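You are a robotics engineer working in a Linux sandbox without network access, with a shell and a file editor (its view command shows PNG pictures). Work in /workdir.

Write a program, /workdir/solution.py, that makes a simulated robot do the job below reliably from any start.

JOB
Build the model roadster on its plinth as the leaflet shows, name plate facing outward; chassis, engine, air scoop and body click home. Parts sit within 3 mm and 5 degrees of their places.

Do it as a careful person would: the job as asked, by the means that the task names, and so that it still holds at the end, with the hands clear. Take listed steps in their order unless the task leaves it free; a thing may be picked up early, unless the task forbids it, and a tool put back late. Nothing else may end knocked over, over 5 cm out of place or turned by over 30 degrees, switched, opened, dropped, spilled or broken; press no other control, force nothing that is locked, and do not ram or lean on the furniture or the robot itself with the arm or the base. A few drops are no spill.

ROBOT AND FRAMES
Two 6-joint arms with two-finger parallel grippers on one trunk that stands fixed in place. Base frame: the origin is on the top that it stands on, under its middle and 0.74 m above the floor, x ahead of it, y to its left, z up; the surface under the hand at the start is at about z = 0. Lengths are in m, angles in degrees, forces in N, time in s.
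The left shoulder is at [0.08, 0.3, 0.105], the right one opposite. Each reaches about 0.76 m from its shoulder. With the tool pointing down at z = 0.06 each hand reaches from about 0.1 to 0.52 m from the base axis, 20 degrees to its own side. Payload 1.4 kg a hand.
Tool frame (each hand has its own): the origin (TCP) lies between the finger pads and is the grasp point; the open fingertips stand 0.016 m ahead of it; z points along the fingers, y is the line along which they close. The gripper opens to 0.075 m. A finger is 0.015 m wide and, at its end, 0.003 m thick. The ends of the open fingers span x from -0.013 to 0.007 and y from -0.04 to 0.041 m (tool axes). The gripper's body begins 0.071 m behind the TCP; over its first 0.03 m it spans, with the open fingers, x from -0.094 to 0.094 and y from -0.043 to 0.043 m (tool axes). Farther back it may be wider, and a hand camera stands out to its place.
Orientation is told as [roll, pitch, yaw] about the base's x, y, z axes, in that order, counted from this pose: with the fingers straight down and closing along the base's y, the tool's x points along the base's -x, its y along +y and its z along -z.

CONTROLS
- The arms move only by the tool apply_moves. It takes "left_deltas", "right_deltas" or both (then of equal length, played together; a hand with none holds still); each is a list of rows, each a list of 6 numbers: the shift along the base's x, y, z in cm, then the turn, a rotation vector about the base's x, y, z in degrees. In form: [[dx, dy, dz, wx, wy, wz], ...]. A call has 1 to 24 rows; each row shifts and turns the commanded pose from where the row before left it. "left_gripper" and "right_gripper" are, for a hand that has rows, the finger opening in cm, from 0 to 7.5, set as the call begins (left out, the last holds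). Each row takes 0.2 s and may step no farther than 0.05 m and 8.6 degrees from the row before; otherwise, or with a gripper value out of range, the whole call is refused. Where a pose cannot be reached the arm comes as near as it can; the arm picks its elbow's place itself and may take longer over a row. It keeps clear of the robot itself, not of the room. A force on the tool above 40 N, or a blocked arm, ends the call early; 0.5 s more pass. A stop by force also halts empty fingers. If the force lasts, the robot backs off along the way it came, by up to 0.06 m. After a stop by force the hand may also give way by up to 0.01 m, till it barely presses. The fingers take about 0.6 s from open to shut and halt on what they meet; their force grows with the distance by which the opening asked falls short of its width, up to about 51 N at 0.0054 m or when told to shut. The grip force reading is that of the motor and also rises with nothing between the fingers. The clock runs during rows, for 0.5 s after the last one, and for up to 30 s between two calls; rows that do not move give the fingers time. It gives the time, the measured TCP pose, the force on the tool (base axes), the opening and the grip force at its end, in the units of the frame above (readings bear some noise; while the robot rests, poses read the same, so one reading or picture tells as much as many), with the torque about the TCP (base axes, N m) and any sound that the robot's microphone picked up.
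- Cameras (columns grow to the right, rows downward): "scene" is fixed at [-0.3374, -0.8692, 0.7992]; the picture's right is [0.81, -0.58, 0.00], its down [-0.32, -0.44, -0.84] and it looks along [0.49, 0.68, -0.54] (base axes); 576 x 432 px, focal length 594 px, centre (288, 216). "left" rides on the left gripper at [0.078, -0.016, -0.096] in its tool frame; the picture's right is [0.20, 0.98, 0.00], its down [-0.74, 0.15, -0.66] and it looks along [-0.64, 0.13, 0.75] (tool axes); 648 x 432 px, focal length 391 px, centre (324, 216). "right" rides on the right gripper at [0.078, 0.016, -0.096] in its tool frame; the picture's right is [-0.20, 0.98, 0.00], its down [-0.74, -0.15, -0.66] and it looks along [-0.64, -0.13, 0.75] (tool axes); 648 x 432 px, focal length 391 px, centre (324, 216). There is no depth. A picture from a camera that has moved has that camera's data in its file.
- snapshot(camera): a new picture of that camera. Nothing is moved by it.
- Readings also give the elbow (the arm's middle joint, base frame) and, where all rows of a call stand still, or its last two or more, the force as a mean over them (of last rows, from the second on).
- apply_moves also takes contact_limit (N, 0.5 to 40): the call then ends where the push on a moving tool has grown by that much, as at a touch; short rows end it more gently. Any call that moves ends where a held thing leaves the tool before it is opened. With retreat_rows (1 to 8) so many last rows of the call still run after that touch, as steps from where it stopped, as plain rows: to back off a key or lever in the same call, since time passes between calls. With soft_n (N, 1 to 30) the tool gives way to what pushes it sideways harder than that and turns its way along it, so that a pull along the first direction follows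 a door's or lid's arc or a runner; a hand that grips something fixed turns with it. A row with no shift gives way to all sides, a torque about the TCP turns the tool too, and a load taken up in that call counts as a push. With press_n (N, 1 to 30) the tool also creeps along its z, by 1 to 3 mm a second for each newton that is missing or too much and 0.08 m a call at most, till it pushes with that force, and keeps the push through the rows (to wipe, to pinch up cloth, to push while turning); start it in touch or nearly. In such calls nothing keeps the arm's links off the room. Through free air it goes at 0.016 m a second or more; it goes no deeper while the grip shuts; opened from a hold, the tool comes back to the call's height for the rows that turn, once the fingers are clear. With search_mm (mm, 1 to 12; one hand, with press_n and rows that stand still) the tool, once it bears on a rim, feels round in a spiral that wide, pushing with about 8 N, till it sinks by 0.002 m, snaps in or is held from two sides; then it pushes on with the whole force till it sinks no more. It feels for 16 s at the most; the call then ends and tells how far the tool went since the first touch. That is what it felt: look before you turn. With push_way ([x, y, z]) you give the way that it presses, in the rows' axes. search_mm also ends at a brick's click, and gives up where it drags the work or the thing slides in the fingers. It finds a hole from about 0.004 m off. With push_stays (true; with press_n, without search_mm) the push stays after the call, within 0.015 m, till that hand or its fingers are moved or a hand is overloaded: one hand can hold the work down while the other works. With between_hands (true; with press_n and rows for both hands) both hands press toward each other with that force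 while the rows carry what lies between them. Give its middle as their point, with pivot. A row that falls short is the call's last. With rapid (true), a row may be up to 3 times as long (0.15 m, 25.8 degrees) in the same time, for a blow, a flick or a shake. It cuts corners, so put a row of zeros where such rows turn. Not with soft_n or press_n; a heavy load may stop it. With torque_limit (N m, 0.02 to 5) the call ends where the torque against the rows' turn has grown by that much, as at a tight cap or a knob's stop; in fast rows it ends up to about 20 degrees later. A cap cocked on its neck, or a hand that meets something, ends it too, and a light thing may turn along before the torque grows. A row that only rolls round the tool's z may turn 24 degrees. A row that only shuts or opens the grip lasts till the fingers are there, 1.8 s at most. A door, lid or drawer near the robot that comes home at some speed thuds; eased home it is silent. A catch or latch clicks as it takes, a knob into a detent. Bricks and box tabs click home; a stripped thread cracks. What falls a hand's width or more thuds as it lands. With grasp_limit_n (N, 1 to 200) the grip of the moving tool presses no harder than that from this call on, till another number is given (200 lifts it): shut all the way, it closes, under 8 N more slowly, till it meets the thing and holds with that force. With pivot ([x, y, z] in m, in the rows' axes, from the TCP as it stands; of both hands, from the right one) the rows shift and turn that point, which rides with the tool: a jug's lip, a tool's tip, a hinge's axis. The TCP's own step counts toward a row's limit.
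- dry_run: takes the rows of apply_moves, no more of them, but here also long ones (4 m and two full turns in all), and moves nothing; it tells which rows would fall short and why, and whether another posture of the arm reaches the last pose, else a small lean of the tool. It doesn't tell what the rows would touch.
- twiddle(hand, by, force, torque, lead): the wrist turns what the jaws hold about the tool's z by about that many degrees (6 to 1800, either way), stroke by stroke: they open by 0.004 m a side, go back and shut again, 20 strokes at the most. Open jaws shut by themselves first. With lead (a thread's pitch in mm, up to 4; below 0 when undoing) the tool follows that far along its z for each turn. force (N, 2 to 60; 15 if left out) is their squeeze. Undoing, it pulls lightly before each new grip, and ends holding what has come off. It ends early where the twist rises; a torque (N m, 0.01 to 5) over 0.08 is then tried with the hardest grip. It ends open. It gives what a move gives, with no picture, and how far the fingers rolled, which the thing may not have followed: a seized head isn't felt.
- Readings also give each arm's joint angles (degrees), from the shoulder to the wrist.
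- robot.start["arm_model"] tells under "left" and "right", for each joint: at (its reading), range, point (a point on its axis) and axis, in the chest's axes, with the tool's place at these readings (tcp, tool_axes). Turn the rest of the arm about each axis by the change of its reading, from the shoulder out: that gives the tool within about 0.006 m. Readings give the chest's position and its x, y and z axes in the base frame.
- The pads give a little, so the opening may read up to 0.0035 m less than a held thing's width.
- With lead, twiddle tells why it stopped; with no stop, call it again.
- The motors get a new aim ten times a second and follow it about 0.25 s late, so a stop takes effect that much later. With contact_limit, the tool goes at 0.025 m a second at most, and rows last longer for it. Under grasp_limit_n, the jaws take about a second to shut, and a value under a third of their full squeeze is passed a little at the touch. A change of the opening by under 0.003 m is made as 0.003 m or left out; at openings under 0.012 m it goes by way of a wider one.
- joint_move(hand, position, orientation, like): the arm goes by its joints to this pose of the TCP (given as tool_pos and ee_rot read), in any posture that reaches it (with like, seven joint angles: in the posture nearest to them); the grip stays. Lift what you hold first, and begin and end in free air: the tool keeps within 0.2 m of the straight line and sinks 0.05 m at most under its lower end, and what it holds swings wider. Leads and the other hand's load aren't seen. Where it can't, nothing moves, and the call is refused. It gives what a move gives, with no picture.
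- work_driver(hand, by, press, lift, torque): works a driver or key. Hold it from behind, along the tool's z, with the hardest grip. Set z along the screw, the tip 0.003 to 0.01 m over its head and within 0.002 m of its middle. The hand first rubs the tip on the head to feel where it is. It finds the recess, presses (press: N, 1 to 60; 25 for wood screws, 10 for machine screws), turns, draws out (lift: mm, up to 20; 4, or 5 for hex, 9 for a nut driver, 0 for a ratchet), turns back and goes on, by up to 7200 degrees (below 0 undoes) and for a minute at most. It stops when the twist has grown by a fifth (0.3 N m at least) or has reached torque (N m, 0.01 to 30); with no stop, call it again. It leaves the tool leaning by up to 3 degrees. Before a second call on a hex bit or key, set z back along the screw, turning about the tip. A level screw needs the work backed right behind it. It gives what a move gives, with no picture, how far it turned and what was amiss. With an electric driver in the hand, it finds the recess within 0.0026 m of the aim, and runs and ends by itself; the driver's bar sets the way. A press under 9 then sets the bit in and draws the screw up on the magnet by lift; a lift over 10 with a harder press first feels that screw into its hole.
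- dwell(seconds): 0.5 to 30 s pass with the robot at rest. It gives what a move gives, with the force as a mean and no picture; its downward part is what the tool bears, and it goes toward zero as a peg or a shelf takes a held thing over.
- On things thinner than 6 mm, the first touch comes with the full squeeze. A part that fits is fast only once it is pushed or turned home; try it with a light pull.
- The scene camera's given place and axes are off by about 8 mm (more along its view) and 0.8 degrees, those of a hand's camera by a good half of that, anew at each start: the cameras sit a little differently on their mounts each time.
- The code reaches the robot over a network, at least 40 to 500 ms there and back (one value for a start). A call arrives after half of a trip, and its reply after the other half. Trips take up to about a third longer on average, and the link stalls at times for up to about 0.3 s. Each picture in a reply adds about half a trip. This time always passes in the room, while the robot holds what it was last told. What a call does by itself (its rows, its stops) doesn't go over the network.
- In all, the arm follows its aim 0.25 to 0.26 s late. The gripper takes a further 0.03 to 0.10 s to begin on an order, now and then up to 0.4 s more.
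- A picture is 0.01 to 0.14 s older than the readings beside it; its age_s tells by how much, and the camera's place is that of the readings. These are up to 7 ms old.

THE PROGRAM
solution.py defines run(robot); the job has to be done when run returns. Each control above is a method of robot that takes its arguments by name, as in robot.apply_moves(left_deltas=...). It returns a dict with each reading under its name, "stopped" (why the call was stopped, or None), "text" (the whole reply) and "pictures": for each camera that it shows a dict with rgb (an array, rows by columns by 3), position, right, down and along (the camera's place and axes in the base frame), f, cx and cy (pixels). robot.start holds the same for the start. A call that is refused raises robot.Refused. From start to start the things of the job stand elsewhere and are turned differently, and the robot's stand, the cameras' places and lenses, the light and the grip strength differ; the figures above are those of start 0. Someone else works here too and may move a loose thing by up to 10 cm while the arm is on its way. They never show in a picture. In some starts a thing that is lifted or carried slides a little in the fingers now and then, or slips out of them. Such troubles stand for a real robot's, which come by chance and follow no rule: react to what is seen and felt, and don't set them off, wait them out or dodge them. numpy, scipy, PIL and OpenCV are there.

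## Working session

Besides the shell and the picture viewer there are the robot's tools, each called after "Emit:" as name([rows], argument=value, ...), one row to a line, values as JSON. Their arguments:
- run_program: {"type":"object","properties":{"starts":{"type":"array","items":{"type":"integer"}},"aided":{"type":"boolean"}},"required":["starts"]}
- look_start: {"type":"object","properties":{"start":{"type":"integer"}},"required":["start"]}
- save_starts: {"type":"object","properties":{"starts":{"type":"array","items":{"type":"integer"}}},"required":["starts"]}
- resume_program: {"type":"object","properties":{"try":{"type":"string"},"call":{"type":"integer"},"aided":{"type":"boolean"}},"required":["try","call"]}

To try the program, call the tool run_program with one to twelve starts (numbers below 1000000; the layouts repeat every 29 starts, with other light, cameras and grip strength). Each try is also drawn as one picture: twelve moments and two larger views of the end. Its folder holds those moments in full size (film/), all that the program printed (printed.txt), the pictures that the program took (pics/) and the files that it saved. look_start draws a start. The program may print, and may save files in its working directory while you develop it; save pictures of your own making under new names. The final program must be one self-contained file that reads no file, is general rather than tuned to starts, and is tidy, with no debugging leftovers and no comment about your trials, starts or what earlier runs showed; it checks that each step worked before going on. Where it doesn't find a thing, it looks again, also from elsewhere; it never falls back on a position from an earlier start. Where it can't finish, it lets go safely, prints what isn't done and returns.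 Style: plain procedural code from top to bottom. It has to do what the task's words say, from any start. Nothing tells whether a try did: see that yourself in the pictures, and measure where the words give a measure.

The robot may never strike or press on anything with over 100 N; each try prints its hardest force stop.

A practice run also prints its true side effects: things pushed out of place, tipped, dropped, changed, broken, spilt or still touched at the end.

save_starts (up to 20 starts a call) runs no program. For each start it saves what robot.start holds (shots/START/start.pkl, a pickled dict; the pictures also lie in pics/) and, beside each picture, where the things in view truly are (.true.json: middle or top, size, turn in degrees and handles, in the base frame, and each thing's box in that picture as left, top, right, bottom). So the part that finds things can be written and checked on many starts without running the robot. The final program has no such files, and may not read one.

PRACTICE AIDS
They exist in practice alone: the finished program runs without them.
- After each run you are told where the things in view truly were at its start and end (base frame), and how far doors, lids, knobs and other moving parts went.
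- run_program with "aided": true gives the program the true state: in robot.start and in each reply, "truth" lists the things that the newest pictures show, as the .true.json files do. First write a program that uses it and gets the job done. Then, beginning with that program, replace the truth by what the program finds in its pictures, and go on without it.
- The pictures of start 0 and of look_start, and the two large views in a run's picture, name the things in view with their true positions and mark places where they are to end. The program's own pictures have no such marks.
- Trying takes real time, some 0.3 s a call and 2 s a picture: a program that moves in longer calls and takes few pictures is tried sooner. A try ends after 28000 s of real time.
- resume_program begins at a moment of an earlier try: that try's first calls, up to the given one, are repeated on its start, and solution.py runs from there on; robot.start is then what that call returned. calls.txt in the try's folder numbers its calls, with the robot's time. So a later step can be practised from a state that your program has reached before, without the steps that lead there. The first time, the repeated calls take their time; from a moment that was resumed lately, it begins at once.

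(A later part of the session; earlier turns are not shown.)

Emit:
run_program(starts=[120,131,132,135,136,137,139,142,143,144,146,147])

```text
start 120: the program ran to its end; ended at 1327 s after 689 calls; force stops 0; side effects: none; picture: runs/037_start120/film.png
truly, at the start (base frame, m): model plinth middle [0.338, 0.054, 0.019], turned -169.0 degrees; thin-tyred axle middle [0.386, 0.404, 0.022], turned 0.0 degrees; fat-tyred axle middle [0.384, 0.28, 0.025], turned 0.0 degrees; model radiator middle [0.305, 0.204, 0.009], turned 90.0 degrees; bucket seat middle [0.329, -0.077, 0.01], turned -3.0 degrees; bucket seat middle [0.409, -0.184, 0.022], turned -11.0 degrees; spare wheel middle [0.38, -0.277, 0.015], turned -83.0 degrees; model windscreen middle [0.437, -0.149, 0.02], turned -173.0 degrees; name plate middle [0.45, -0.254, 0.019], turned -83.0 degrees; model chassis middle [0.268, 0.369, 0.018], turned 71.0 degrees; model engine middle [0.45, 0.248, 0.017], turned 114.0 degrees; air scoop middle [0.453, 0.361, 0.014], turned 14.0 degrees; roadster body middle [0.267, -0.236, 0.023], turned -107.0 degrees; chassis parts board middle [0.38, 0.34, 0.005], turned -90.0 degrees; coach parts board middle [0.367, -0.213, 0.008], turned -83.0 degrees; roadster leaflet middle [0.619, 0.082, 0.133], turned -90.0 degrees
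truly, at the end (base frame, m): model plinth middle [0.338, 0.055, 0.019], turned -169.0 degrees; thin-tyred axle middle [0.274, 0.034, 0.03], turned 12.0 degrees; fat-tyred axle middle [0.396, 0.06, 0.033], turned -169.0 degrees; model radiator middle [0.26, 0.032, 0.057], turned -168.0 degrees; bucket seat middle [0.37, 0.042, 0.063], turned -170.0 degrees; bucket seat middle [0.366, 0.065, 0.063], turned -168.0 degrees; spare wheel middle [0.401, 0.059, 0.073], turned 27.0 degrees; model windscreen middle [0.334, 0.047, 0.073], turned -168.0 degrees; name plate middle [0.326, 0.112, 0.027], turned -169.0 degrees; model chassis middle [0.335, 0.047, 0.041], turned -169.0 degrees; model engine middle [0.289, 0.037, 0.053], turned -168.0 degrees; air scoop middle [0.29, 0.038, 0.067], turned -168.0 degrees; roadster body middle [0.369, 0.053, 0.059], turned -169.0 degrees; flannel middle [0.326, 0.6, 0.016], its own corners [[0.442, 0.65, 0.001], [0.378, 0.567, 0.001], [0.248, 0.531, 0.001], [0.252, 0.681, 0.001]], 33% lying open; chassis parts board middle [0.381, 0.345, 0.005], turned -91.0 degrees; orange t-shirt middle [0.115, -0.666, 0.026], its own corners (two of the hem, then the upper outer ends) [[0.026, -0.619, 0.002], [0.143, -0.737, 0.002], [0.162, -0.715, 0.016], [0.093, -0.592, 0.001]], the middle of its top edge [0.223, -0.73, 0.008], 20% lying open
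The roadster is built.

start 131: the program ran to its end; ended at 1531 s after 724 calls; force stops 0; side effects: none; picture: runs/037_start131/film.png
truly, at the start (base frame, m): model plinth middle [0.32, 0.064, 0.019], turned 166.0 degrees; thin-tyred axle middle [0.376, 0.415, 0.022], turned -12.0 degrees; fat-tyred axle middle [0.402, 0.294, 0.025], turned -12.0 degrees; model radiator middle [0.491, 0.324, 0.015], turned 169.0 degrees; bucket seat middle [0.316, -0.25, 0.022], turned -72.0 degrees; spare wheel middle [0.398, -0.255, 0.015], turned -83.0 degrees; model windscreen middle [0.457, -0.127, 0.02], turned -173.0 degrees; name plate middle [0.469, -0.231, 0.019], turned -83.0 degrees; model chassis middle [0.293, 0.398, 0.019], turned 93.0 degrees; model engine middle [0.485, 0.392, 0.016], turned -52.0 degrees; air scoop middle [0.437, 0.336, 0.014], turned -99.0 degrees; roadster body middle [0.314, -0.132, 0.023], turned -87.0 degrees; chassis parts board middle [0.357, 0.353, 0.005], turned -102.0 degrees; coach parts board middle [0.386, -0.191, 0.008], turned -83.0 degrees; roadster leaflet middle [0.62, 0.07, 0.133], turned -90.0 degrees; flannel middle [0.326, 0.6, 0.016], its own corners [[0.442, 0.65, 0.001], [0.378, 0.567, 0.001], [0.248, 0.531, 0.001], [0.252, 0.681, 0.001]], 33% lying open
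truly, at the end (base frame, m): model plinth middle [0.32, 0.064, 0.019], turned 166.0 degrees; thin-tyred axle middle [0.253, 0.068, 0.03], turned 166.0 degrees; fat-tyred axle middle [0.374, 0.043, 0.033], turned 166.0 degrees; model radiator middle [0.239, 0.077, 0.057], turned 165.0 degrees; bucket seat middle [0.344, 0.038, 0.063], turned 166.0 degrees; bucket seat middle [0.349, 0.061, 0.063], turned 165.0 degrees; spare wheel middle [0.379, 0.042, 0.073], turned 178.0 degrees; model windscreen middle [0.313, 0.058, 0.073], turned 166.0 degrees; name plate middle [0.334, 0.121, 0.027], turned 166.0 degrees; model chassis middle [0.314, 0.058, 0.041], turned 166.0 degrees; model engine middle [0.268, 0.069, 0.053], turned 165.0 degrees; air scoop middle [0.27, 0.069, 0.067], turned 165.0 degrees; roadster body middle [0.347, 0.049, 0.059], turned 166.0 degrees; flannel middle [0.326, 0.6, 0.016], its own corners [[0.442, 0.65, 0.001], [0.378, 0.567, 0.001], [0.248, 0.531, 0.001], [0.252, 0.681, 0.001]], 33% lying open; chassis parts board middle [0.357, 0.353, 0.005], turned -102.0 degrees; orange t-shirt middle [0.115, -0.666, 0.026], its own corners (two of the hem, then the upper outer ends) [[0.026, -0.619, 0.002], [0.143, -0.737, 0.002], [0.162, -0.715, 0.016], [0.093, -0.592, 0.001]], the middle of its top edge [0.223, -0.73, 0.008], 20% lying open
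The roadster is built.

start 132: the program ran to its end; ended at 1605 s after 669 calls; force stops 0; side effects: none; picture: runs/037_start132/film.png
truly, at the start (base frame, m): model plinth middle [0.317, -0.054, 0.019], turned 1.0 degrees; thin-tyred axle middle [0.386, 0.254, 0.022], turned 0.0 degrees; fat-tyred axle middle [0.384, 0.13, 0.025], turned 0.0 degrees; model radiator middle [0.458, 0.115, 0.021], turned 180.0 degrees; bucket seat middle [0.415, -0.23, 0.022], turned -116.0 degrees; bucket seat middle [0.473, -0.45, 0.019], turned -84.0 degrees; spare wheel middle [0.393, -0.397, 0.015], turned -86.0 degrees; model windscreen middle [0.457, -0.273, 0.02], turned -176.0 degrees; name plate middle [0.465, -0.377, 0.019], turned -86.0 degrees; model chassis middle [0.273, 0.161, 0.019], turned 131.0 degrees; model engine middle [0.478, 0.246, 0.017], turned -128.0 degrees; air scoop middle [0.276, 0.048, 0.008], turned -114.0 degrees; roadster body middle [0.263, -0.236, 0.021], turned -29.0 degrees; coach parts board middle [0.383, -0.333, 0.008], turned -86.0 degrees; chassis parts board middle [0.38, 0.19, 0.005], turned -90.0 degrees; flannel middle [0.326, 0.45, 0.016], its own corners [[0.442, 0.5, 0.001], [0.378, 0.417, 0.001], [0.248, 0.381, 0.001], [0.252, 0.531, 0.001]], 33% lying open
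truly, at the end (base frame, m): model plinth middle [0.317, -0.054, 0.019], turned 2.0 degrees; thin-tyred axle middle [0.382, -0.045, 0.03], turned 2.0 degrees; fat-tyred axle middle [0.258, -0.049, 0.033], turned 2.0 degrees; model radiator middle [0.398, -0.044, 0.057], turned 2.0 degrees; bucket seat middle [0.287, -0.036, 0.063], turned 1.0 degrees; bucket seat middle [0.288, -0.059, 0.063], turned 3.0 degrees; spare wheel middle [0.254, -0.049, 0.073], turned 38.0 degrees; model windscreen middle [0.322, -0.046, 0.073], turned -178.0 degrees; name plate middle [0.319, -0.112, 0.027], turned 2.0 degrees; model chassis middle [0.321, -0.046, 0.041], turned 2.0 degrees; model engine middle [0.368, -0.045, 0.053], turned 1.0 degrees; air scoop middle [0.367, -0.045, 0.067], turned 2.0 degrees; roadster body middle [0.287, -0.047, 0.059], turned 2.0 degrees; flannel middle [0.326, 0.45, 0.016], its own corners [[0.442, 0.5, 0.001], [0.378, 0.417, 0.001], [0.248, 0.381, 0.001], [0.252, 0.531, 0.001]], 33% lying open; coach parts board middle [0.382, -0.333, 0.008], turned -86.0 degrees; chassis parts board middle [0.381, 0.19, 0.005], turned -90.0 degrees
The roadster is built.

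start 135: the program ran to its end; ended at 1452 s after 771 calls; force stops 0; side effects: none; picture: runs/037_start135/film.png
truly, at the start (base frame, m): model plinth middle [0.27, -0.09, 0.019], turned -25.0 degrees; thin-tyred axle middle [0.336, 0.254, 0.022], turned 0.0 degrees; fat-tyred axle middle [0.334, 0.13, 0.025], turned 0.0 degrees; model radiator middle [0.413, 0.141, 0.021], turned 2.0 degrees; bucket seat middle [0.371, -0.231, 0.022], turned 26.0 degrees; bucket seat middle [0.298, -0.333, 0.022], turned 172.0 degrees; spare wheel middle [0.335, -0.405, 0.015], turned -90.0 degrees; model windscreen middle [0.408, -0.285, 0.02], turned 180.0 degrees; name plate middle [0.408, -0.39, 0.019], turned -90.0 degrees; model chassis middle [0.214, 0.23, 0.018], turned -38.0 degrees; model engine middle [0.4, 0.224, 0.017], turned 86.0 degrees; air scoop middle [0.281, 0.046, 0.008], turned 23.0 degrees; roadster body middle [0.227, -0.271, 0.023], turned -90.0 degrees; coach parts board middle [0.33, -0.34, 0.008], turned -90.0 degrees; chassis parts board middle [0.33, 0.19, 0.005], turned -90.0 degrees; roadster leaflet middle [0.555, -0.14, 0.133], turned -90.0 degrees
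truly, at the end (base frame, m): model plinth middle [0.179, -0.064, 0.019], turned -26.0 degrees; thin-tyred axle middle [0.242, -0.087, 0.03], turned 153.0 degrees; fat-tyred axle middle [0.132, -0.031, 0.033], turned -26.0 degrees; model radiator middle [0.255, -0.093, 0.057], turned -27.0 degrees; bucket seat middle [0.162, -0.034, 0.063], turned -29.0 degrees; bucket seat middle [0.151, -0.054, 0.063], turned -26.0 degrees; spare wheel middle [0.126, -0.029, 0.073], turned 147.0 degrees; model windscreen middle [0.188, -0.06, 0.073], turned -26.0 degrees; name plate middle [0.153, -0.116, 0.027], turned -26.0 degrees; model chassis middle [0.186, -0.059, 0.041], turned -26.0 degrees; model engine middle [0.229, -0.08, 0.053], turned -26.0 degrees; air scoop middle [0.227, -0.08, 0.067], turned -27.0 degrees; roadster body middle [0.156, -0.044, 0.059], turned -26.0 degrees; flannel middle [0.276, 0.45, 0.016], its own corners [[0.392, 0.5, 0.001], [0.328, 0.417, 0.001], [0.198, 0.381, 0.001], [0.202, 0.531, 0.001]], 33% lying open; coach parts board middle [0.33, -0.34, 0.008], turned -90.0 degrees; chassis parts board middle [0.329, 0.19, 0.005], turned -90.0 degrees
The roadster is built.

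start 136: the program ran to its end; ended at 2011 s after 903 calls; force stops 0; side effects: none; picture: runs/037_start136/film.png
truly, at the start (base frame, m): model plinth middle [0.299, 0.073, 0.019], turned -87.0 degrees; thin-tyred axle middle [0.336, 0.404, 0.022], turned 0.0 degrees; fat-tyred axle middle [0.334, 0.28, 0.025], turned 0.0 degrees; model radiator middle [0.422, 0.255, 0.021], turned 68.0 degrees; bucket seat middle [0.337, -0.071, 0.02], turned 129.0 degrees; bucket seat middle [0.427, -0.314, 0.019], turned -69.0 degrees; spare wheel middle [0.335, -0.255, 0.015], turned -90.0 degrees; model windscreen middle [0.408, -0.135, 0.02], turned -180.0 degrees; name plate middle [0.408, -0.24, 0.019], turned -90.0 degrees; model chassis middle [0.26, 0.336, 0.019], turned -90.0 degrees; model engine middle [0.408, 0.414, 0.017], turned -90.0 degrees; air scoop middle [0.439, 0.198, 0.008], turned -25.0 degrees; roadster body middle [0.217, -0.131, 0.023], turned -50.0 degrees; chassis parts board middle [0.33, 0.34, 0.005], turned -90.0 degrees; coach parts board middle [0.33, -0.19, 0.008], turned -90.0 degrees; roadster leaflet middle [0.571, 0.059, 0.133], turned -91.0 degrees
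truly, at the end (base frame, m): model plinth middle [0.299, 0.073, 0.019], turned -87.0 degrees; thin-tyred axle middle [0.31, 0.008, 0.03], turned 93.0 degrees; fat-tyred axle middle [0.302, 0.132, 0.033], turned -88.0 degrees; model radiator middle [0.31, -0.008, 0.057], turned -87.0 degrees; bucket seat middle [0.317, 0.103, 0.063], turned -86.0 degrees; bucket seat middle [0.294, 0.102, 0.063], turned -86.0 degrees; spare wheel middle [0.304, 0.136, 0.073], turned -98.0 degrees; model windscreen middle [0.307, 0.068, 0.073], turned 93.0 degrees; name plate middle [0.241, 0.07, 0.027], turned -88.0 degrees; model chassis middle [0.307, 0.069, 0.041], turned -88.0 degrees; model engine middle [0.309, 0.022, 0.053], turned -87.0 degrees; air scoop middle [0.309, 0.023, 0.067], turned -87.0 degrees; roadster body middle [0.305, 0.103, 0.059], turned -87.0 degrees; flannel middle [0.276, 0.6, 0.016], its own corners [[0.392, 0.65, 0.001], [0.328, 0.567, 0.001], [0.197, 0.531, 0.001], [0.202, 0.681, 0.001]], 33% lying open; chassis parts board middle [0.33, 0.34, 0.005], turned -90.0 degrees; coach parts board middle [0.318, -0.226, 0.008], turned -89.0 degrees
The roadster is built.

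start 137: the program ran to its end; ended at 2803 s after 1211 calls; force stops 0; side effects: none; picture: runs/037_start137/film.png
truly, at the start (base frame, m): model plinth middle [0.345, -0.049, 0.019], turned 4.0 degrees; thin-tyred axle middle [0.386, 0.304, 0.022], turned 0.0 degrees; fat-tyred axle middle [0.384, 0.18, 0.025], turned 0.0 degrees; model radiator middle [0.45, 0.199, 0.021], turned 73.0 degrees; bucket seat middle [0.385, -0.211, 0.022], turned -90.0 degrees; bucket seat middle [0.49, -0.26, 0.022], turned -29.0 degrees; spare wheel middle [0.385, -0.355, 0.015], turned -90.0 degrees; model windscreen middle [0.458, -0.235, 0.02], turned 180.0 degrees; name plate middle [0.458, -0.34, 0.019], turned -90.0 degrees; model chassis middle [0.273, 0.218, 0.019], turned 73.0 degrees; model engine middle [0.451, 0.268, 0.017], turned -59.0 degrees; air scoop middle [0.503, 0.139, 0.007], turned 80.0 degrees; roadster body middle [0.272, -0.327, 0.023], turned 168.0 degrees; coach parts board middle [0.38, -0.29, 0.008], turned -90.0 degrees; chassis parts board middle [0.38, 0.24, 0.005], turned -90.0 degrees; flannel middle [0.326, 0.5, 0.016], its own corners [[0.442, 0.55, 0.001], [0.378, 0.467, 0.001], [0.248, 0.431, 0.001], [0.252, 0.581, 0.001]], 33% lying open
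truly, at the end (base frame, m): model plinth middle [0.33, -0.002, 0.019], turned 9.0 degrees; thin-tyred axle middle [0.394, 0.019, 0.03], turned -170.0 degrees; fat-tyred axle middle [0.273, -0.006, 0.033], turned 9.0 degrees; model radiator middle [0.409, 0.018, 0.057], turned 9.0 degrees; bucket seat middle [0.298, 0.012, 0.063], turned 9.0 degrees; bucket seat middle [0.302, -0.011, 0.063], turned 8.0 degrees; spare wheel middle [0.267, -0.005, 0.073], turned -171.0 degrees; model windscreen middle [0.334, 0.007, 0.073], turned -171.0 degrees; name plate middle [0.34, -0.06, 0.027], turned 9.0 degrees; model chassis middle [0.333, 0.006, 0.041], turned 9.0 degrees; model engine middle [0.38, 0.013, 0.053], turned 9.0 degrees; air scoop middle [0.378, 0.013, 0.067], turned 9.0 degrees; roadster body middle [0.299, 0.0, 0.059], turned 10.0 degrees; flannel middle [0.324, 0.501, 0.016], its own corners [[0.442, 0.55, 0.001], [0.378, 0.467, 0.001], [0.239, 0.444, 0.003], [0.252, 0.58, 0.001]], 34% lying open; coach parts board middle [0.379, -0.29, 0.008], turned -90.0 degrees; chassis parts board middle [0.375, 0.243, 0.005], turned -91.0 degrees
The roadster is built.

start 139: the program ran to its end; ended at 1384 s after 621 calls; force stops 0; side effects: none; picture: runs/037_start139/film.png
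truly, at the start (base frame, m): model plinth middle [0.349, 0.048, 0.019], turned 11.0 degrees; thin-tyred axle middle [0.339, 0.397, 0.022], turned 7.0 degrees; fat-tyred axle middle [0.32, 0.135, 0.019], turned 95.0 degrees; model radiator middle [0.413, 0.226, 0.021], turned 104.0 degrees; bucket seat middle [0.4, -0.204, 0.022], turned 5.0 degrees; spare wheel middle [0.372, -0.254, 0.015], turned -90.0 degrees; model windscreen middle [0.445, -0.134, 0.02], turned -180.0 degrees; name plate middle [0.445, -0.239, 0.019], turned -90.0 degrees; model chassis middle [0.272, 0.321, 0.019], turned -83.0 degrees; model engine middle [0.444, 0.425, 0.017], turned -106.0 degrees; air scoop middle [0.388, 0.382, 0.014], turned -5.0 degrees; roadster body middle [0.299, -0.238, 0.023], turned 75.0 degrees; chassis parts board middle [0.341, 0.333, 0.005], turned -83.0 degrees; coach parts board middle [0.367, -0.189, 0.008], turned -90.0 degrees; roadster leaflet middle [0.606, 0.081, 0.133], turned -87.0 degrees; flannel middle [0.326, 0.6, 0.016], its own corners [[0.442, 0.65, 0.001], [0.378, 0.567, 0.001], [0.248, 0.531, 0.001], [0.252, 0.681, 0.001]], 33% lying open
truly, at the end (base frame, m): model plinth middle [0.35, 0.048, 0.019], turned 11.0 degrees; thin-tyred axle middle [0.413, 0.068, 0.03], turned 11.0 degrees; fat-tyred axle middle [0.292, 0.044, 0.033], turned 11.0 degrees; model radiator middle [0.428, 0.071, 0.057], turned 11.0 degrees; bucket seat middle [0.317, 0.061, 0.063], turned 11.0 degrees; bucket seat middle [0.321, 0.038, 0.063], turned 12.0 degrees; spare wheel middle [0.286, 0.043, 0.073], turned 100.0 degrees; model windscreen middle [0.353, 0.056, 0.073], turned -169.0 degrees; name plate middle [0.361, -0.009, 0.027], turned 11.0 degrees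; model chassis middle [0.352, 0.056, 0.041], turned 11.0 degrees; model engine middle [0.399, 0.066, 0.053], turned 11.0 degrees; air scoop middle [0.397, 0.065, 0.067], turned 11.0 degrees; roadster body middle [0.319, 0.049, 0.059], turned 11.0 degrees; flannel middle [0.326, 0.6, 0.016], its own corners [[0.442, 0.65, 0.001], [0.378, 0.567, 0.001], [0.248, 0.531, 0.001], [0.252, 0.681, 0.001]], 33% lying open; chassis parts board middle [0.341, 0.333, 0.005], turned -83.0 degrees; orange t-shirt middle [0.115, -0.666, 0.026], its own corners (two of the hem, then the upper outer ends) [[0.026, -0.619, 0.002], [0.143, -0.737, 0.002], [0.162, -0.715, 0.016], [0.093, -0.592, 0.001]], the middle of its top edge [0.223, -0.73, 0.008], 20% lying open
The roadster is built.

start 142: the program ran to its end; ended at 1322 s after 625 calls; force stops 0; side effects: none; picture: runs/037_start142/film.png
truly, at the start (base frame, m): model plinth middle [0.298, 0.061, 0.019], turned -167.0 degrees; thin-tyred axle middle [0.336, 0.404, 0.022], turned 0.0 degrees; fat-tyred axle middle [0.334, 0.28, 0.025], turned 0.0 degrees; model radiator middle [0.403, 0.242, 0.021], turned -114.0 degrees; bucket seat middle [0.3, -0.063, 0.016], turned 22.0 degrees; bucket seat middle [0.302, -0.307, 0.021], turned 40.0 degrees; spare wheel middle [0.335, -0.255, 0.015], turned -90.0 degrees; model windscreen middle [0.408, -0.135, 0.02], turned 180.0 degrees; name plate middle [0.408, -0.24, 0.019], turned -90.0 degrees; model chassis middle [0.247, 0.39, 0.019], turned -81.0 degrees; model engine middle [0.408, 0.414, 0.017], turned -90.0 degrees; air scoop middle [0.409, 0.367, 0.014], turned 0.0 degrees; roadster body middle [0.231, -0.157, 0.023], turned -16.0 degrees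; chassis parts board middle [0.33, 0.34, 0.005], turned -90.0 degrees; coach parts board middle [0.33, -0.19, 0.008], turned -90.0 degrees; roadster leaflet middle [0.558, 0.09, 0.133], turned -92.0 degrees
truly, at the end (base frame, m): model plinth middle [0.298, 0.061, 0.019], turned -167.0 degrees; thin-tyred axle middle [0.235, 0.039, 0.03], turned 13.0 degrees; fat-tyred axle middle [0.355, 0.068, 0.033], turned -167.0 degrees; bucket seat middle [0.331, 0.049, 0.063], turned -167.0 degrees; bucket seat middle [0.326, 0.071, 0.063], turned -171.0 degrees; spare wheel middle [0.361, 0.067, 0.073], turned -123.0 degrees; model windscreen middle [0.294, 0.052, 0.073], turned -168.0 degrees; name plate middle [0.285, 0.118, 0.027], turned -168.0 degrees; model chassis middle [0.296, 0.053, 0.041], turned -167.0 degrees; model engine middle [0.249, 0.042, 0.053], turned -168.0 degrees; air scoop middle [0.251, 0.042, 0.067], turned -168.0 degrees; roadster body middle [0.329, 0.06, 0.059], turned -168.0 degrees; flannel middle [0.276, 0.6, 0.016], its own corners [[0.392, 0.65, 0.001], [0.328, 0.567, 0.001], [0.198, 0.531, 0.001], [0.202, 0.681, 0.001]], 33% lying open; chassis parts board middle [0.33, 0.34, 0.005], turned -90.0 degrees; orange t-shirt middle [0.065, -0.666, 0.026], its own corners (two of the hem, then the upper outer ends) [[-0.024, -0.619, 0.002], [0.093, -0.737, 0.002], [0.112, -0.715, 0.016], [0.043, -0.592, 0.001]], the middle of its top edge [0.173, -0.73, 0.008], 20% lying open; coach parts board middle [0.332, -0.19, 0.008], turned -90.0 degrees
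The roadster is built.

start 143: the program ran to its end; ended at 1563 s after 697 calls; force stops 0; side effects: none; picture: runs/037_start143/film.png
truly, at the start (base frame, m): model plinth middle [0.299, 0.109, 0.019], turned 95.0 degrees; thin-tyred axle middle [0.386, 0.454, 0.022], turned 0.0 degrees; fat-tyred axle middle [0.384, 0.33, 0.025], turned 0.0 degrees; model radiator middle [0.482, 0.245, 0.015], turned -44.0 degrees; bucket seat middle [0.419, -0.041, 0.022], turned 36.0 degrees; bucket seat middle [0.43, -0.093, 0.022], turned -65.0 degrees; spare wheel middle [0.397, -0.218, 0.015], turned -88.0 degrees; model windscreen middle [0.467, -0.096, 0.02], turned -178.0 degrees; name plate middle [0.47, -0.201, 0.019], turned -88.0 degrees; model chassis middle [0.264, 0.439, 0.018], turned 113.0 degrees; model engine middle [0.495, 0.446, 0.016], turned 154.0 degrees; air scoop middle [0.458, 0.39, 0.014], turned -90.0 degrees; roadster body middle [0.298, -0.236, 0.023], turned -39.0 degrees; chassis parts board middle [0.38, 0.39, 0.005], turned -90.0 degrees; coach parts board middle [0.39, -0.154, 0.008], turned -88.0 degrees; roadster leaflet middle [0.621, 0.137, 0.133], turned -89.0 degrees
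truly, at the end (base frame, m): model plinth middle [0.298, 0.109, 0.019], turned 96.0 degrees; thin-tyred axle middle [0.284, 0.173, 0.03], turned -84.0 degrees; fat-tyred axle middle [0.298, 0.051, 0.033], turned 96.0 degrees; model radiator middle [0.282, 0.189, 0.057], turned 96.0 degrees; bucket seat middle [0.282, 0.077, 0.063], turned 96.0 degrees; bucket seat middle [0.305, 0.08, 0.063], turned 96.0 degrees; spare wheel middle [0.297, 0.045, 0.073], turned 142.0 degrees; model windscreen middle [0.29, 0.113, 0.073], turned 96.0 degrees; name plate middle [0.356, 0.115, 0.027], turned 96.0 degrees; model chassis middle [0.29, 0.112, 0.041], turned 96.0 degrees; model engine middle [0.285, 0.159, 0.053], turned 97.0 degrees; air scoop middle [0.286, 0.158, 0.067], turned 96.0 degrees; roadster body middle [0.294, 0.078, 0.059], turned 96.0 degrees; chassis parts board middle [0.38, 0.39, 0.005], turned -90.0 degrees; orange t-shirt middle [0.115, -0.616, 0.026], its own corners (two of the hem, then the upper outer ends) [[0.026, -0.569, 0.002], [0.143, -0.687, 0.002], [0.162, -0.665, 0.016], [0.093, -0.542, 0.001]], the middle of its top edge [0.223, -0.68, 0.008], 20% lying open; flannel middle [0.326, 0.65, 0.016], its own corners [[0.442, 0.7, 0.001], [0.378, 0.617, 0.001], [0.248, 0.581, 0.001], [0.252, 0.731, 0.001]], 33% lying open
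The roadster is built.

start 144: the program ran to its end; ended at 1187 s after 629 calls; force stops 0; side effects: none; picture: runs/037_start144/film.png
truly, at the start (base frame, m): model plinth middle [0.33, 0.012, 0.019], turned -99.0 degrees; thin-tyred axle middle [0.336, 0.354, 0.022], turned 0.0 degrees; fat-tyred axle middle [0.334, 0.23, 0.025], turned 0.0 degrees; model radiator middle [0.42, 0.18, 0.021], turned 129.0 degrees; bucket seat middle [0.358, -0.158, 0.022], turned -29.0 degrees; bucket seat middle [0.276, -0.349, 0.022], turned 25.0 degrees; spare wheel middle [0.348, -0.312, 0.015], turned -90.0 degrees; model windscreen middle [0.42, -0.192, 0.02], turned -180.0 degrees; name plate middle [0.421, -0.297, 0.019], turned -90.0 degrees; model chassis middle [0.26, 0.286, 0.019], turned -90.0 degrees; model engine middle [0.436, 0.351, 0.017], turned -110.0 degrees; air scoop middle [0.405, 0.269, 0.014], turned -102.0 degrees; roadster body middle [0.241, -0.238, 0.023], turned -7.0 degrees; chassis parts board middle [0.33, 0.29, 0.005], turned -90.0 degrees; coach parts board middle [0.343, -0.247, 0.008], turned -90.0 degrees; flannel middle [0.276, 0.55, 0.016], its own corners [[0.392, 0.6, 0.001], [0.328, 0.517, 0.001], [0.198, 0.481, 0.001], [0.202, 0.631, 0.001]], 33% lying open
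truly, at the end (base frame, m): model plinth middle [0.33, 0.012, 0.019], turned -99.0 degrees; thin-tyred axle middle [0.328, -0.055, 0.03], turned 81.0 degrees; fat-tyred axle middle [0.346, 0.069, 0.033], turned -99.0 degrees; model radiator middle [0.325, -0.069, 0.057], turned -98.0 degrees; bucket seat middle [0.353, 0.038, 0.063], turned -98.0 degrees; bucket seat middle [0.33, 0.042, 0.063], turned -98.0 degrees; spare wheel middle [0.347, 0.073, 0.073], turned -116.0 degrees; model windscreen middle [0.336, 0.006, 0.073], turned 81.0 degrees; name plate middle [0.272, 0.021, 0.027], turned -99.0 degrees; model chassis middle [0.336, 0.007, 0.041], turned -99.0 degrees; model engine middle [0.329, -0.04, 0.053], turned -99.0 degrees; air scoop middle [0.33, -0.038, 0.067], turned -99.0 degrees; roadster body middle [0.342, 0.041, 0.059], turned -99.0 degrees; flannel middle [0.276, 0.55, 0.016], its own corners [[0.392, 0.6, 0.001], [0.328, 0.517, 0.001], [0.196, 0.479, 0.003], [0.202, 0.631, 0.001]], 33% lying open; chassis parts board middle [0.33, 0.29, 0.005], turned -90.0 degrees; coach parts board middle [0.344, -0.247, 0.008], turned -89.0 degrees
The roadster is built.

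start 146: the program ran to its end; ended at 1456 s after 750 calls; force stops 0; side effects: none; picture: runs/037_start146/film.png
truly, at the start (base frame, m): model plinth middle [0.222, 0.106, 0.019], turned -88.0 degrees; thin-tyred axle middle [0.246, 0.438, 0.022], turned -2.0 degrees; fat-tyred axle middle [0.241, 0.314, 0.025], turned -2.0 degrees; model radiator middle [0.337, 0.308, 0.021], turned 160.0 degrees; bucket seat middle [0.247, -0.047, 0.022], turned -79.0 degrees; bucket seat middle [0.373, -0.18, 0.014], turned 153.0 degrees; spare wheel middle [0.241, -0.206, 0.015], turned -90.0 degrees; model windscreen middle [0.313, -0.086, 0.02], turned -180.0 degrees; name plate middle [0.314, -0.191, 0.019], turned -90.0 degrees; model chassis middle [0.148, 0.432, 0.019], turned -90.0 degrees; model engine middle [0.319, 0.445, 0.017], turned -92.0 degrees; air scoop middle [0.335, 0.366, 0.014], turned 57.0 degrees; roadster body middle [0.13, -0.133, 0.023], turned 28.0 degrees; chassis parts board middle [0.238, 0.375, 0.005], turned -92.0 degrees; roadster leaflet middle [0.475, 0.122, 0.133], turned -90.0 degrees; coach parts board middle [0.235, -0.141, 0.008], turned -90.0 degrees
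truly, at the end (base frame, m): model plinth middle [0.22, 0.105, 0.019], turned -88.0 degrees; thin-tyred axle middle [0.23, 0.04, 0.03], turned -88.0 degrees; fat-tyred axle middle [0.226, 0.164, 0.033], turned 92.0 degrees; model radiator middle [0.232, 0.025, 0.057], turned -88.0 degrees; bucket seat middle [0.238, 0.136, 0.063], turned -87.0 degrees; bucket seat middle [0.215, 0.135, 0.063], turned -88.0 degrees; spare wheel middle [0.225, 0.168, 0.073], turned -124.0 degrees; model windscreen middle [0.228, 0.1, 0.073], turned -88.0 degrees; name plate middle [0.162, 0.103, 0.027], turned -87.0 degrees; model chassis middle [0.228, 0.102, 0.041], turned -87.0 degrees; model engine middle [0.23, 0.054, 0.053], turned -88.0 degrees; air scoop middle [0.23, 0.056, 0.067], turned -88.0 degrees; roadster body middle [0.226, 0.136, 0.059], turned -88.0 degrees; chassis parts board middle [0.238, 0.375, 0.005], turned -92.0 degrees; flannel middle [0.176, 0.65, 0.016], its own corners [[0.292, 0.7, 0.001], [0.228, 0.617, 0.001], [0.098, 0.581, 0.001], [0.102, 0.731, 0.001]], 33% lying open; coach parts board middle [0.235, -0.141, 0.008], turned -89.0 degrees
The roadster is built.

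start 147: the program ran to its end; ended at 1664 s after 705 calls; force stops 0; side effects: none; picture: runs/037_start147/film.png
truly, at the start (base frame, m): model plinth middle [0.253, 0.077, 0.019], turned 24.0 degrees; thin-tyred axle middle [0.336, 0.404, 0.022], turned 0.0 degrees; fat-tyred axle middle [0.383, 0.259, 0.025], turned -176.0 degrees; model radiator middle [0.448, 0.213, 0.015], turned -179.0 degrees; bucket seat middle [0.235, -0.055, 0.014], turned -47.0 degrees; spare wheel middle [0.297, -0.249, 0.015], turned -80.0 degrees; name plate middle [0.366, -0.221, 0.019], turned -80.0 degrees; model chassis middle [0.222, 0.337, 0.019], turned -69.0 degrees; model engine middle [0.425, 0.427, 0.017], turned 158.0 degrees; air scoop middle [0.388, 0.357, 0.014], turned 42.0 degrees; roadster body middle [0.229, -0.244, 0.023], turned -86.0 degrees; chassis parts board middle [0.33, 0.34, 0.005], turned -90.0 degrees; coach parts board middle [0.281, -0.186, 0.008], turned -80.0 degrees; roadster leaflet middle [0.569, 0.088, 0.133], turned -91.0 degrees; flannel middle [0.276, 0.6, 0.016], its own corners [[0.392, 0.65, 0.001], [0.328, 0.567, 0.001], [0.198, 0.531, 0.001], [0.202, 0.681, 0.001]], 33% lying open
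truly, at the end (base frame, m): model plinth middle [0.253, 0.077, 0.019], turned 24.0 degrees; thin-tyred axle middle [0.309, 0.11, 0.03], turned -156.0 degrees; fat-tyred axle middle [0.197, 0.06, 0.033], turned -156.0 degrees; model radiator middle [0.323, 0.117, 0.057], turned 24.0 degrees; bucket seat middle [0.227, 0.061, 0.063], turned 23.0 degrees; bucket seat middle [0.218, 0.082, 0.063], turned 24.0 degrees; spare wheel middle [0.192, 0.058, 0.073], turned -159.0 degrees; model windscreen middle [0.254, 0.086, 0.073], turned -156.0 degrees; name plate middle [0.276, 0.023, 0.027], turned 24.0 degrees; model chassis middle [0.253, 0.085, 0.041], turned 24.0 degrees; model engine middle [0.297, 0.105, 0.053], turned 24.0 degrees; air scoop middle [0.295, 0.104, 0.067], turned 24.0 degrees; roadster body middle [0.222, 0.072, 0.059], turned 24.0 degrees; flannel middle [0.276, 0.6, 0.016], its own corners [[0.392, 0.65, 0.001], [0.328, 0.567, 0.001], [0.196, 0.529, 0.002], [0.202, 0.681, 0.001]], 33% lying open; chassis parts board middle [0.33, 0.34, 0.005], turned -90.0 degrees; orange t-shirt middle [0.065, -0.666, 0.026], its own corners (two of the hem, then the upper outer ends) [[-0.024, -0.619, 0.002], [0.093, -0.737, 0.002], [0.112, -0.715, 0.016], [0.043, -0.592, 0.001]], the middle of its top edge [0.173, -0.73, 0.008], 20% lying open
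The roadster is built.
```

```bash
cd /workdir; ls runs/037_start131 runs/037_start131/film | head -40; cat runs/037_start131/printed.txt; cat > dev/ends.py <<'EOF'
import numpy as np,sys
# start: plinth x y yaw | front x y | rear x y | chassis x y yaw
D={120:(338,55,-169,274,34,396,60,335,47),131:(320,64,166,253,68,374,43,314,58),132:(317,-54,2,382,-45,258,-49,321,-46),135:(179,-64,-26,242,-87,132,-31,186,-59),
136:(299,73,-87.5,310,8,302,132,307,69),137:(330,-2,9,394,19,273,-6,333,6),139:(350,48,11,413,68,292,44,352,56),142:(298,61,-167.4,235,39,355,68,296,53),143:(298,109,96,284,173,298,51,290,112),
144:(330,12,-99,328,-55,346,69,336,7),146:(220,105,-87.7,230,40,226,164,228,102),147:(253,77,24,309,110,197,60,253,85),
167:(366,79,-98,363,12,382,134,373,74),170:(349,-31,13,411,-7,290,-36,351,-23),150:(274,76,-89,284,10,280,135,282,72),145:(171,23,-115,149,-40,201,73,176,16),163:(364,84,-164,302,58,422,92,362,76),119:(379,-68,-94,382,-135,390,-10,386,-73),
122:(371,62,16,433,88,312,54,373,70),123:(306,68,147,247,98,350,30,299,64),124:(389,78,-177,323,67,447,71,385,71),125:(366,7,166,300,17,420,-16,360,1),127:(270,105,-173,205,90,328,105,267,97),129:(351,39,-172,287,23,409,41,348,31)}
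for s,(px,py,a,*r) in D.items():
    a=np.radians(a);R=np.array([[np.cos(a),-np.sin(a)],[np.sin(a),np.cos(a)]]);L=(np.reshape(r,(-1,2))-(px,py))@R-(0,7.5)-[(66,0),(-58,0),(4,0)]
    print(s,'front',L[0].round(1),'rear',L[1].round(1),'chassis',L[2].round(1))
EOF
python dev/ends.py
```

```text
runs/037_start131:
calls.txt
film
film.png
pics
printed.txt
solution.py

runs/037_start131/film:
00_0s.png
01_41s.png
02_108s.png
03_163s.png
04_234s.png
05_331s.png
06_519s.png
07_758s.png
08_997s.png
09_1166s.png
10_1363s.png
11_1531s.png
The roadster is built.
120 front [0.8 0.9] rear [ 0.1 -1.3] chassis [ 0.5 -0.2]
131 front [-0.   4.8] rear [ 0.5 -0.2] chassis [ 0.4 -0.2]
132 front [-0.7 -0.8] rear [-0.8 -0.4] chassis [0.3 0.4]
135 front [ 0.7 -0.6] rear [1.3 1.6] chassis [0.1 0.1]
136 front [-0.6  0.7] rear [-0.8 -1.9] chassis [0.3 0.3]
137 front [0.5 3.2] rear [ 1.1 -2.5] chassis [ 0.2 -0.1]
139 front [-0.3  0.1] rear [ 0.3 -0.4] chassis [-0.5 -0. ]
142 front [0.3 0.2] rear [ 0.8 -1.9] chassis [-0.3 -0.1]
143 front [-0.9 -0.3] rear [ 0.3 -1.4] chassis [-0.2  0.1]
144 front [0.5 1. ] rear [-0.8 -0.6] chassis [-0.  -0.8]
146 front [-0.7 -0.1] rear [-0.7  0.9] chassis [-0.7  0.4]
147 front [-1.4 -0.1] rear [-0.1 -0.3] chassis [-0.7 -0.2]
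167 front [ 0.8 -1.1] rear [1.3 0.7] chassis [-0.   0.1]
170 front [-0.2  1.9] rear [-0.6  0.9] chassis [-0.3 -0.2]
150 front [0.2 1.3] rear [-0.9 -0.5] chassis [0.1 0.4]
145 front [ 0.4 -0.8] rear [ 0.  -1.4] chassis [ 0.2 -0. ]
163 front [0.8 0.4] rear [0.  0.8] chassis [ 0.1 -0.4]
119 front [0.6 0.2] rear [-0.6 -0.6] chassis [ 0.5 -0.2]
122 front [0.8 0.4] rear [-0.9  1.1] chassis [ 0.1 -0.4]
123 front [-0.2 -0.5] rear [0.4 0.4] chassis [-0.3 -0.3]
124 front [0.5 0. ] rear [0.4 2.5] chassis [ 0.4 -0.7]
125 front [ 0.5 -1.2] rear [0.  1.8] chassis [ 0.4 -0.2]
127 front [ 0.3 -0.5] rear [ 0.4 -0.4] chassis [-0.   0.1]
129 front [-0.4 -0.6] rear [ 0.3 -1.4] chassis [0.1 0. ]
```

View /workdir/runs/037_start142/film.png

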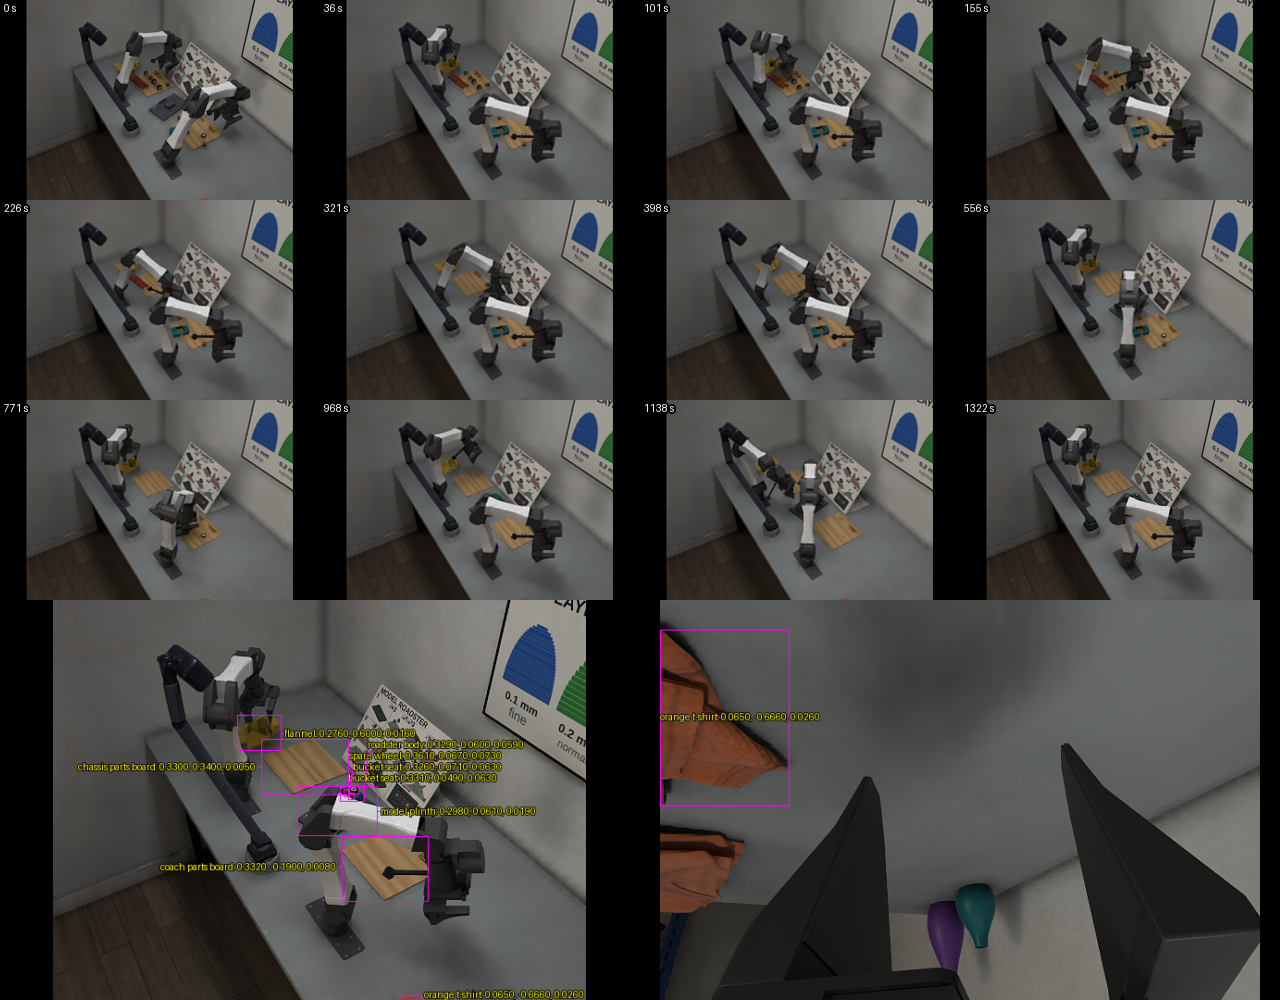

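```bash
cd /workdir; ls; md5sum solution.py; wc -l src/*.py; cat mk.sh final.sh; ls runs | tail -15; ls runs/037_start142 runs/037_start142/pics | head -40
```

```text
dev
final.sh
lg.sh
mk.sh
pics
runs
shots
sm.py
sm.sh
solution.py
src
start0
966daf7169425982deba4c7619c8f7a5  solution.py
   235 src/10_geom.py
   189 src/20_parts.py
   133 src/30_fit.py
   159 src/40_arm.py
   133 src/45_move.py
   110 src/50_see.py
   141 src/55_colour.py
   341 src/60_find.py
   264 src/70_plan.py
   202 src/80_look.py
   381 src/90_work.py
  2288 total
#!/bin/bash
cd /workdir; cat src/*.py dev/tail.py "$@" > solution.py; python -m py_compile solution.py && rm -rf __pycache__
#!/bin/bash
cd /workdir; cat src/*.py | grep -v '^ *note(' > solution.py; python -c "import ast;ast.parse(open('solution.py').read())"; grep -n "note" solution.py; wc -l solution.py
032_start167
032_start170
036_start124
037_start120
037_start131
037_start132
037_start135
037_start136
037_start137
037_start139
037_start142
037_start143
037_start144
037_start146
037_start147
runs/037_start142:
calls.txt
film
film.png
pics
printed.txt
solution.py

runs/037_start142/pics:
000_left.json
000_left.png
000_right.json
000_right.png
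000_scene.json
000_scene.png
005_left.json
005_left.png
008_left.json
008_left.png
010_left.json
010_left.png
013_left.json
013_left.png
015_left.json
015_left.png
019_left.json
019_left.png
022_left.json
022_left.png
025_left.json
025_left.png
030_right.json
030_right.png
032_right.json
032_right.png
035_right.json
035_right.png
037_right.json
037_right.png
039_right.json
```

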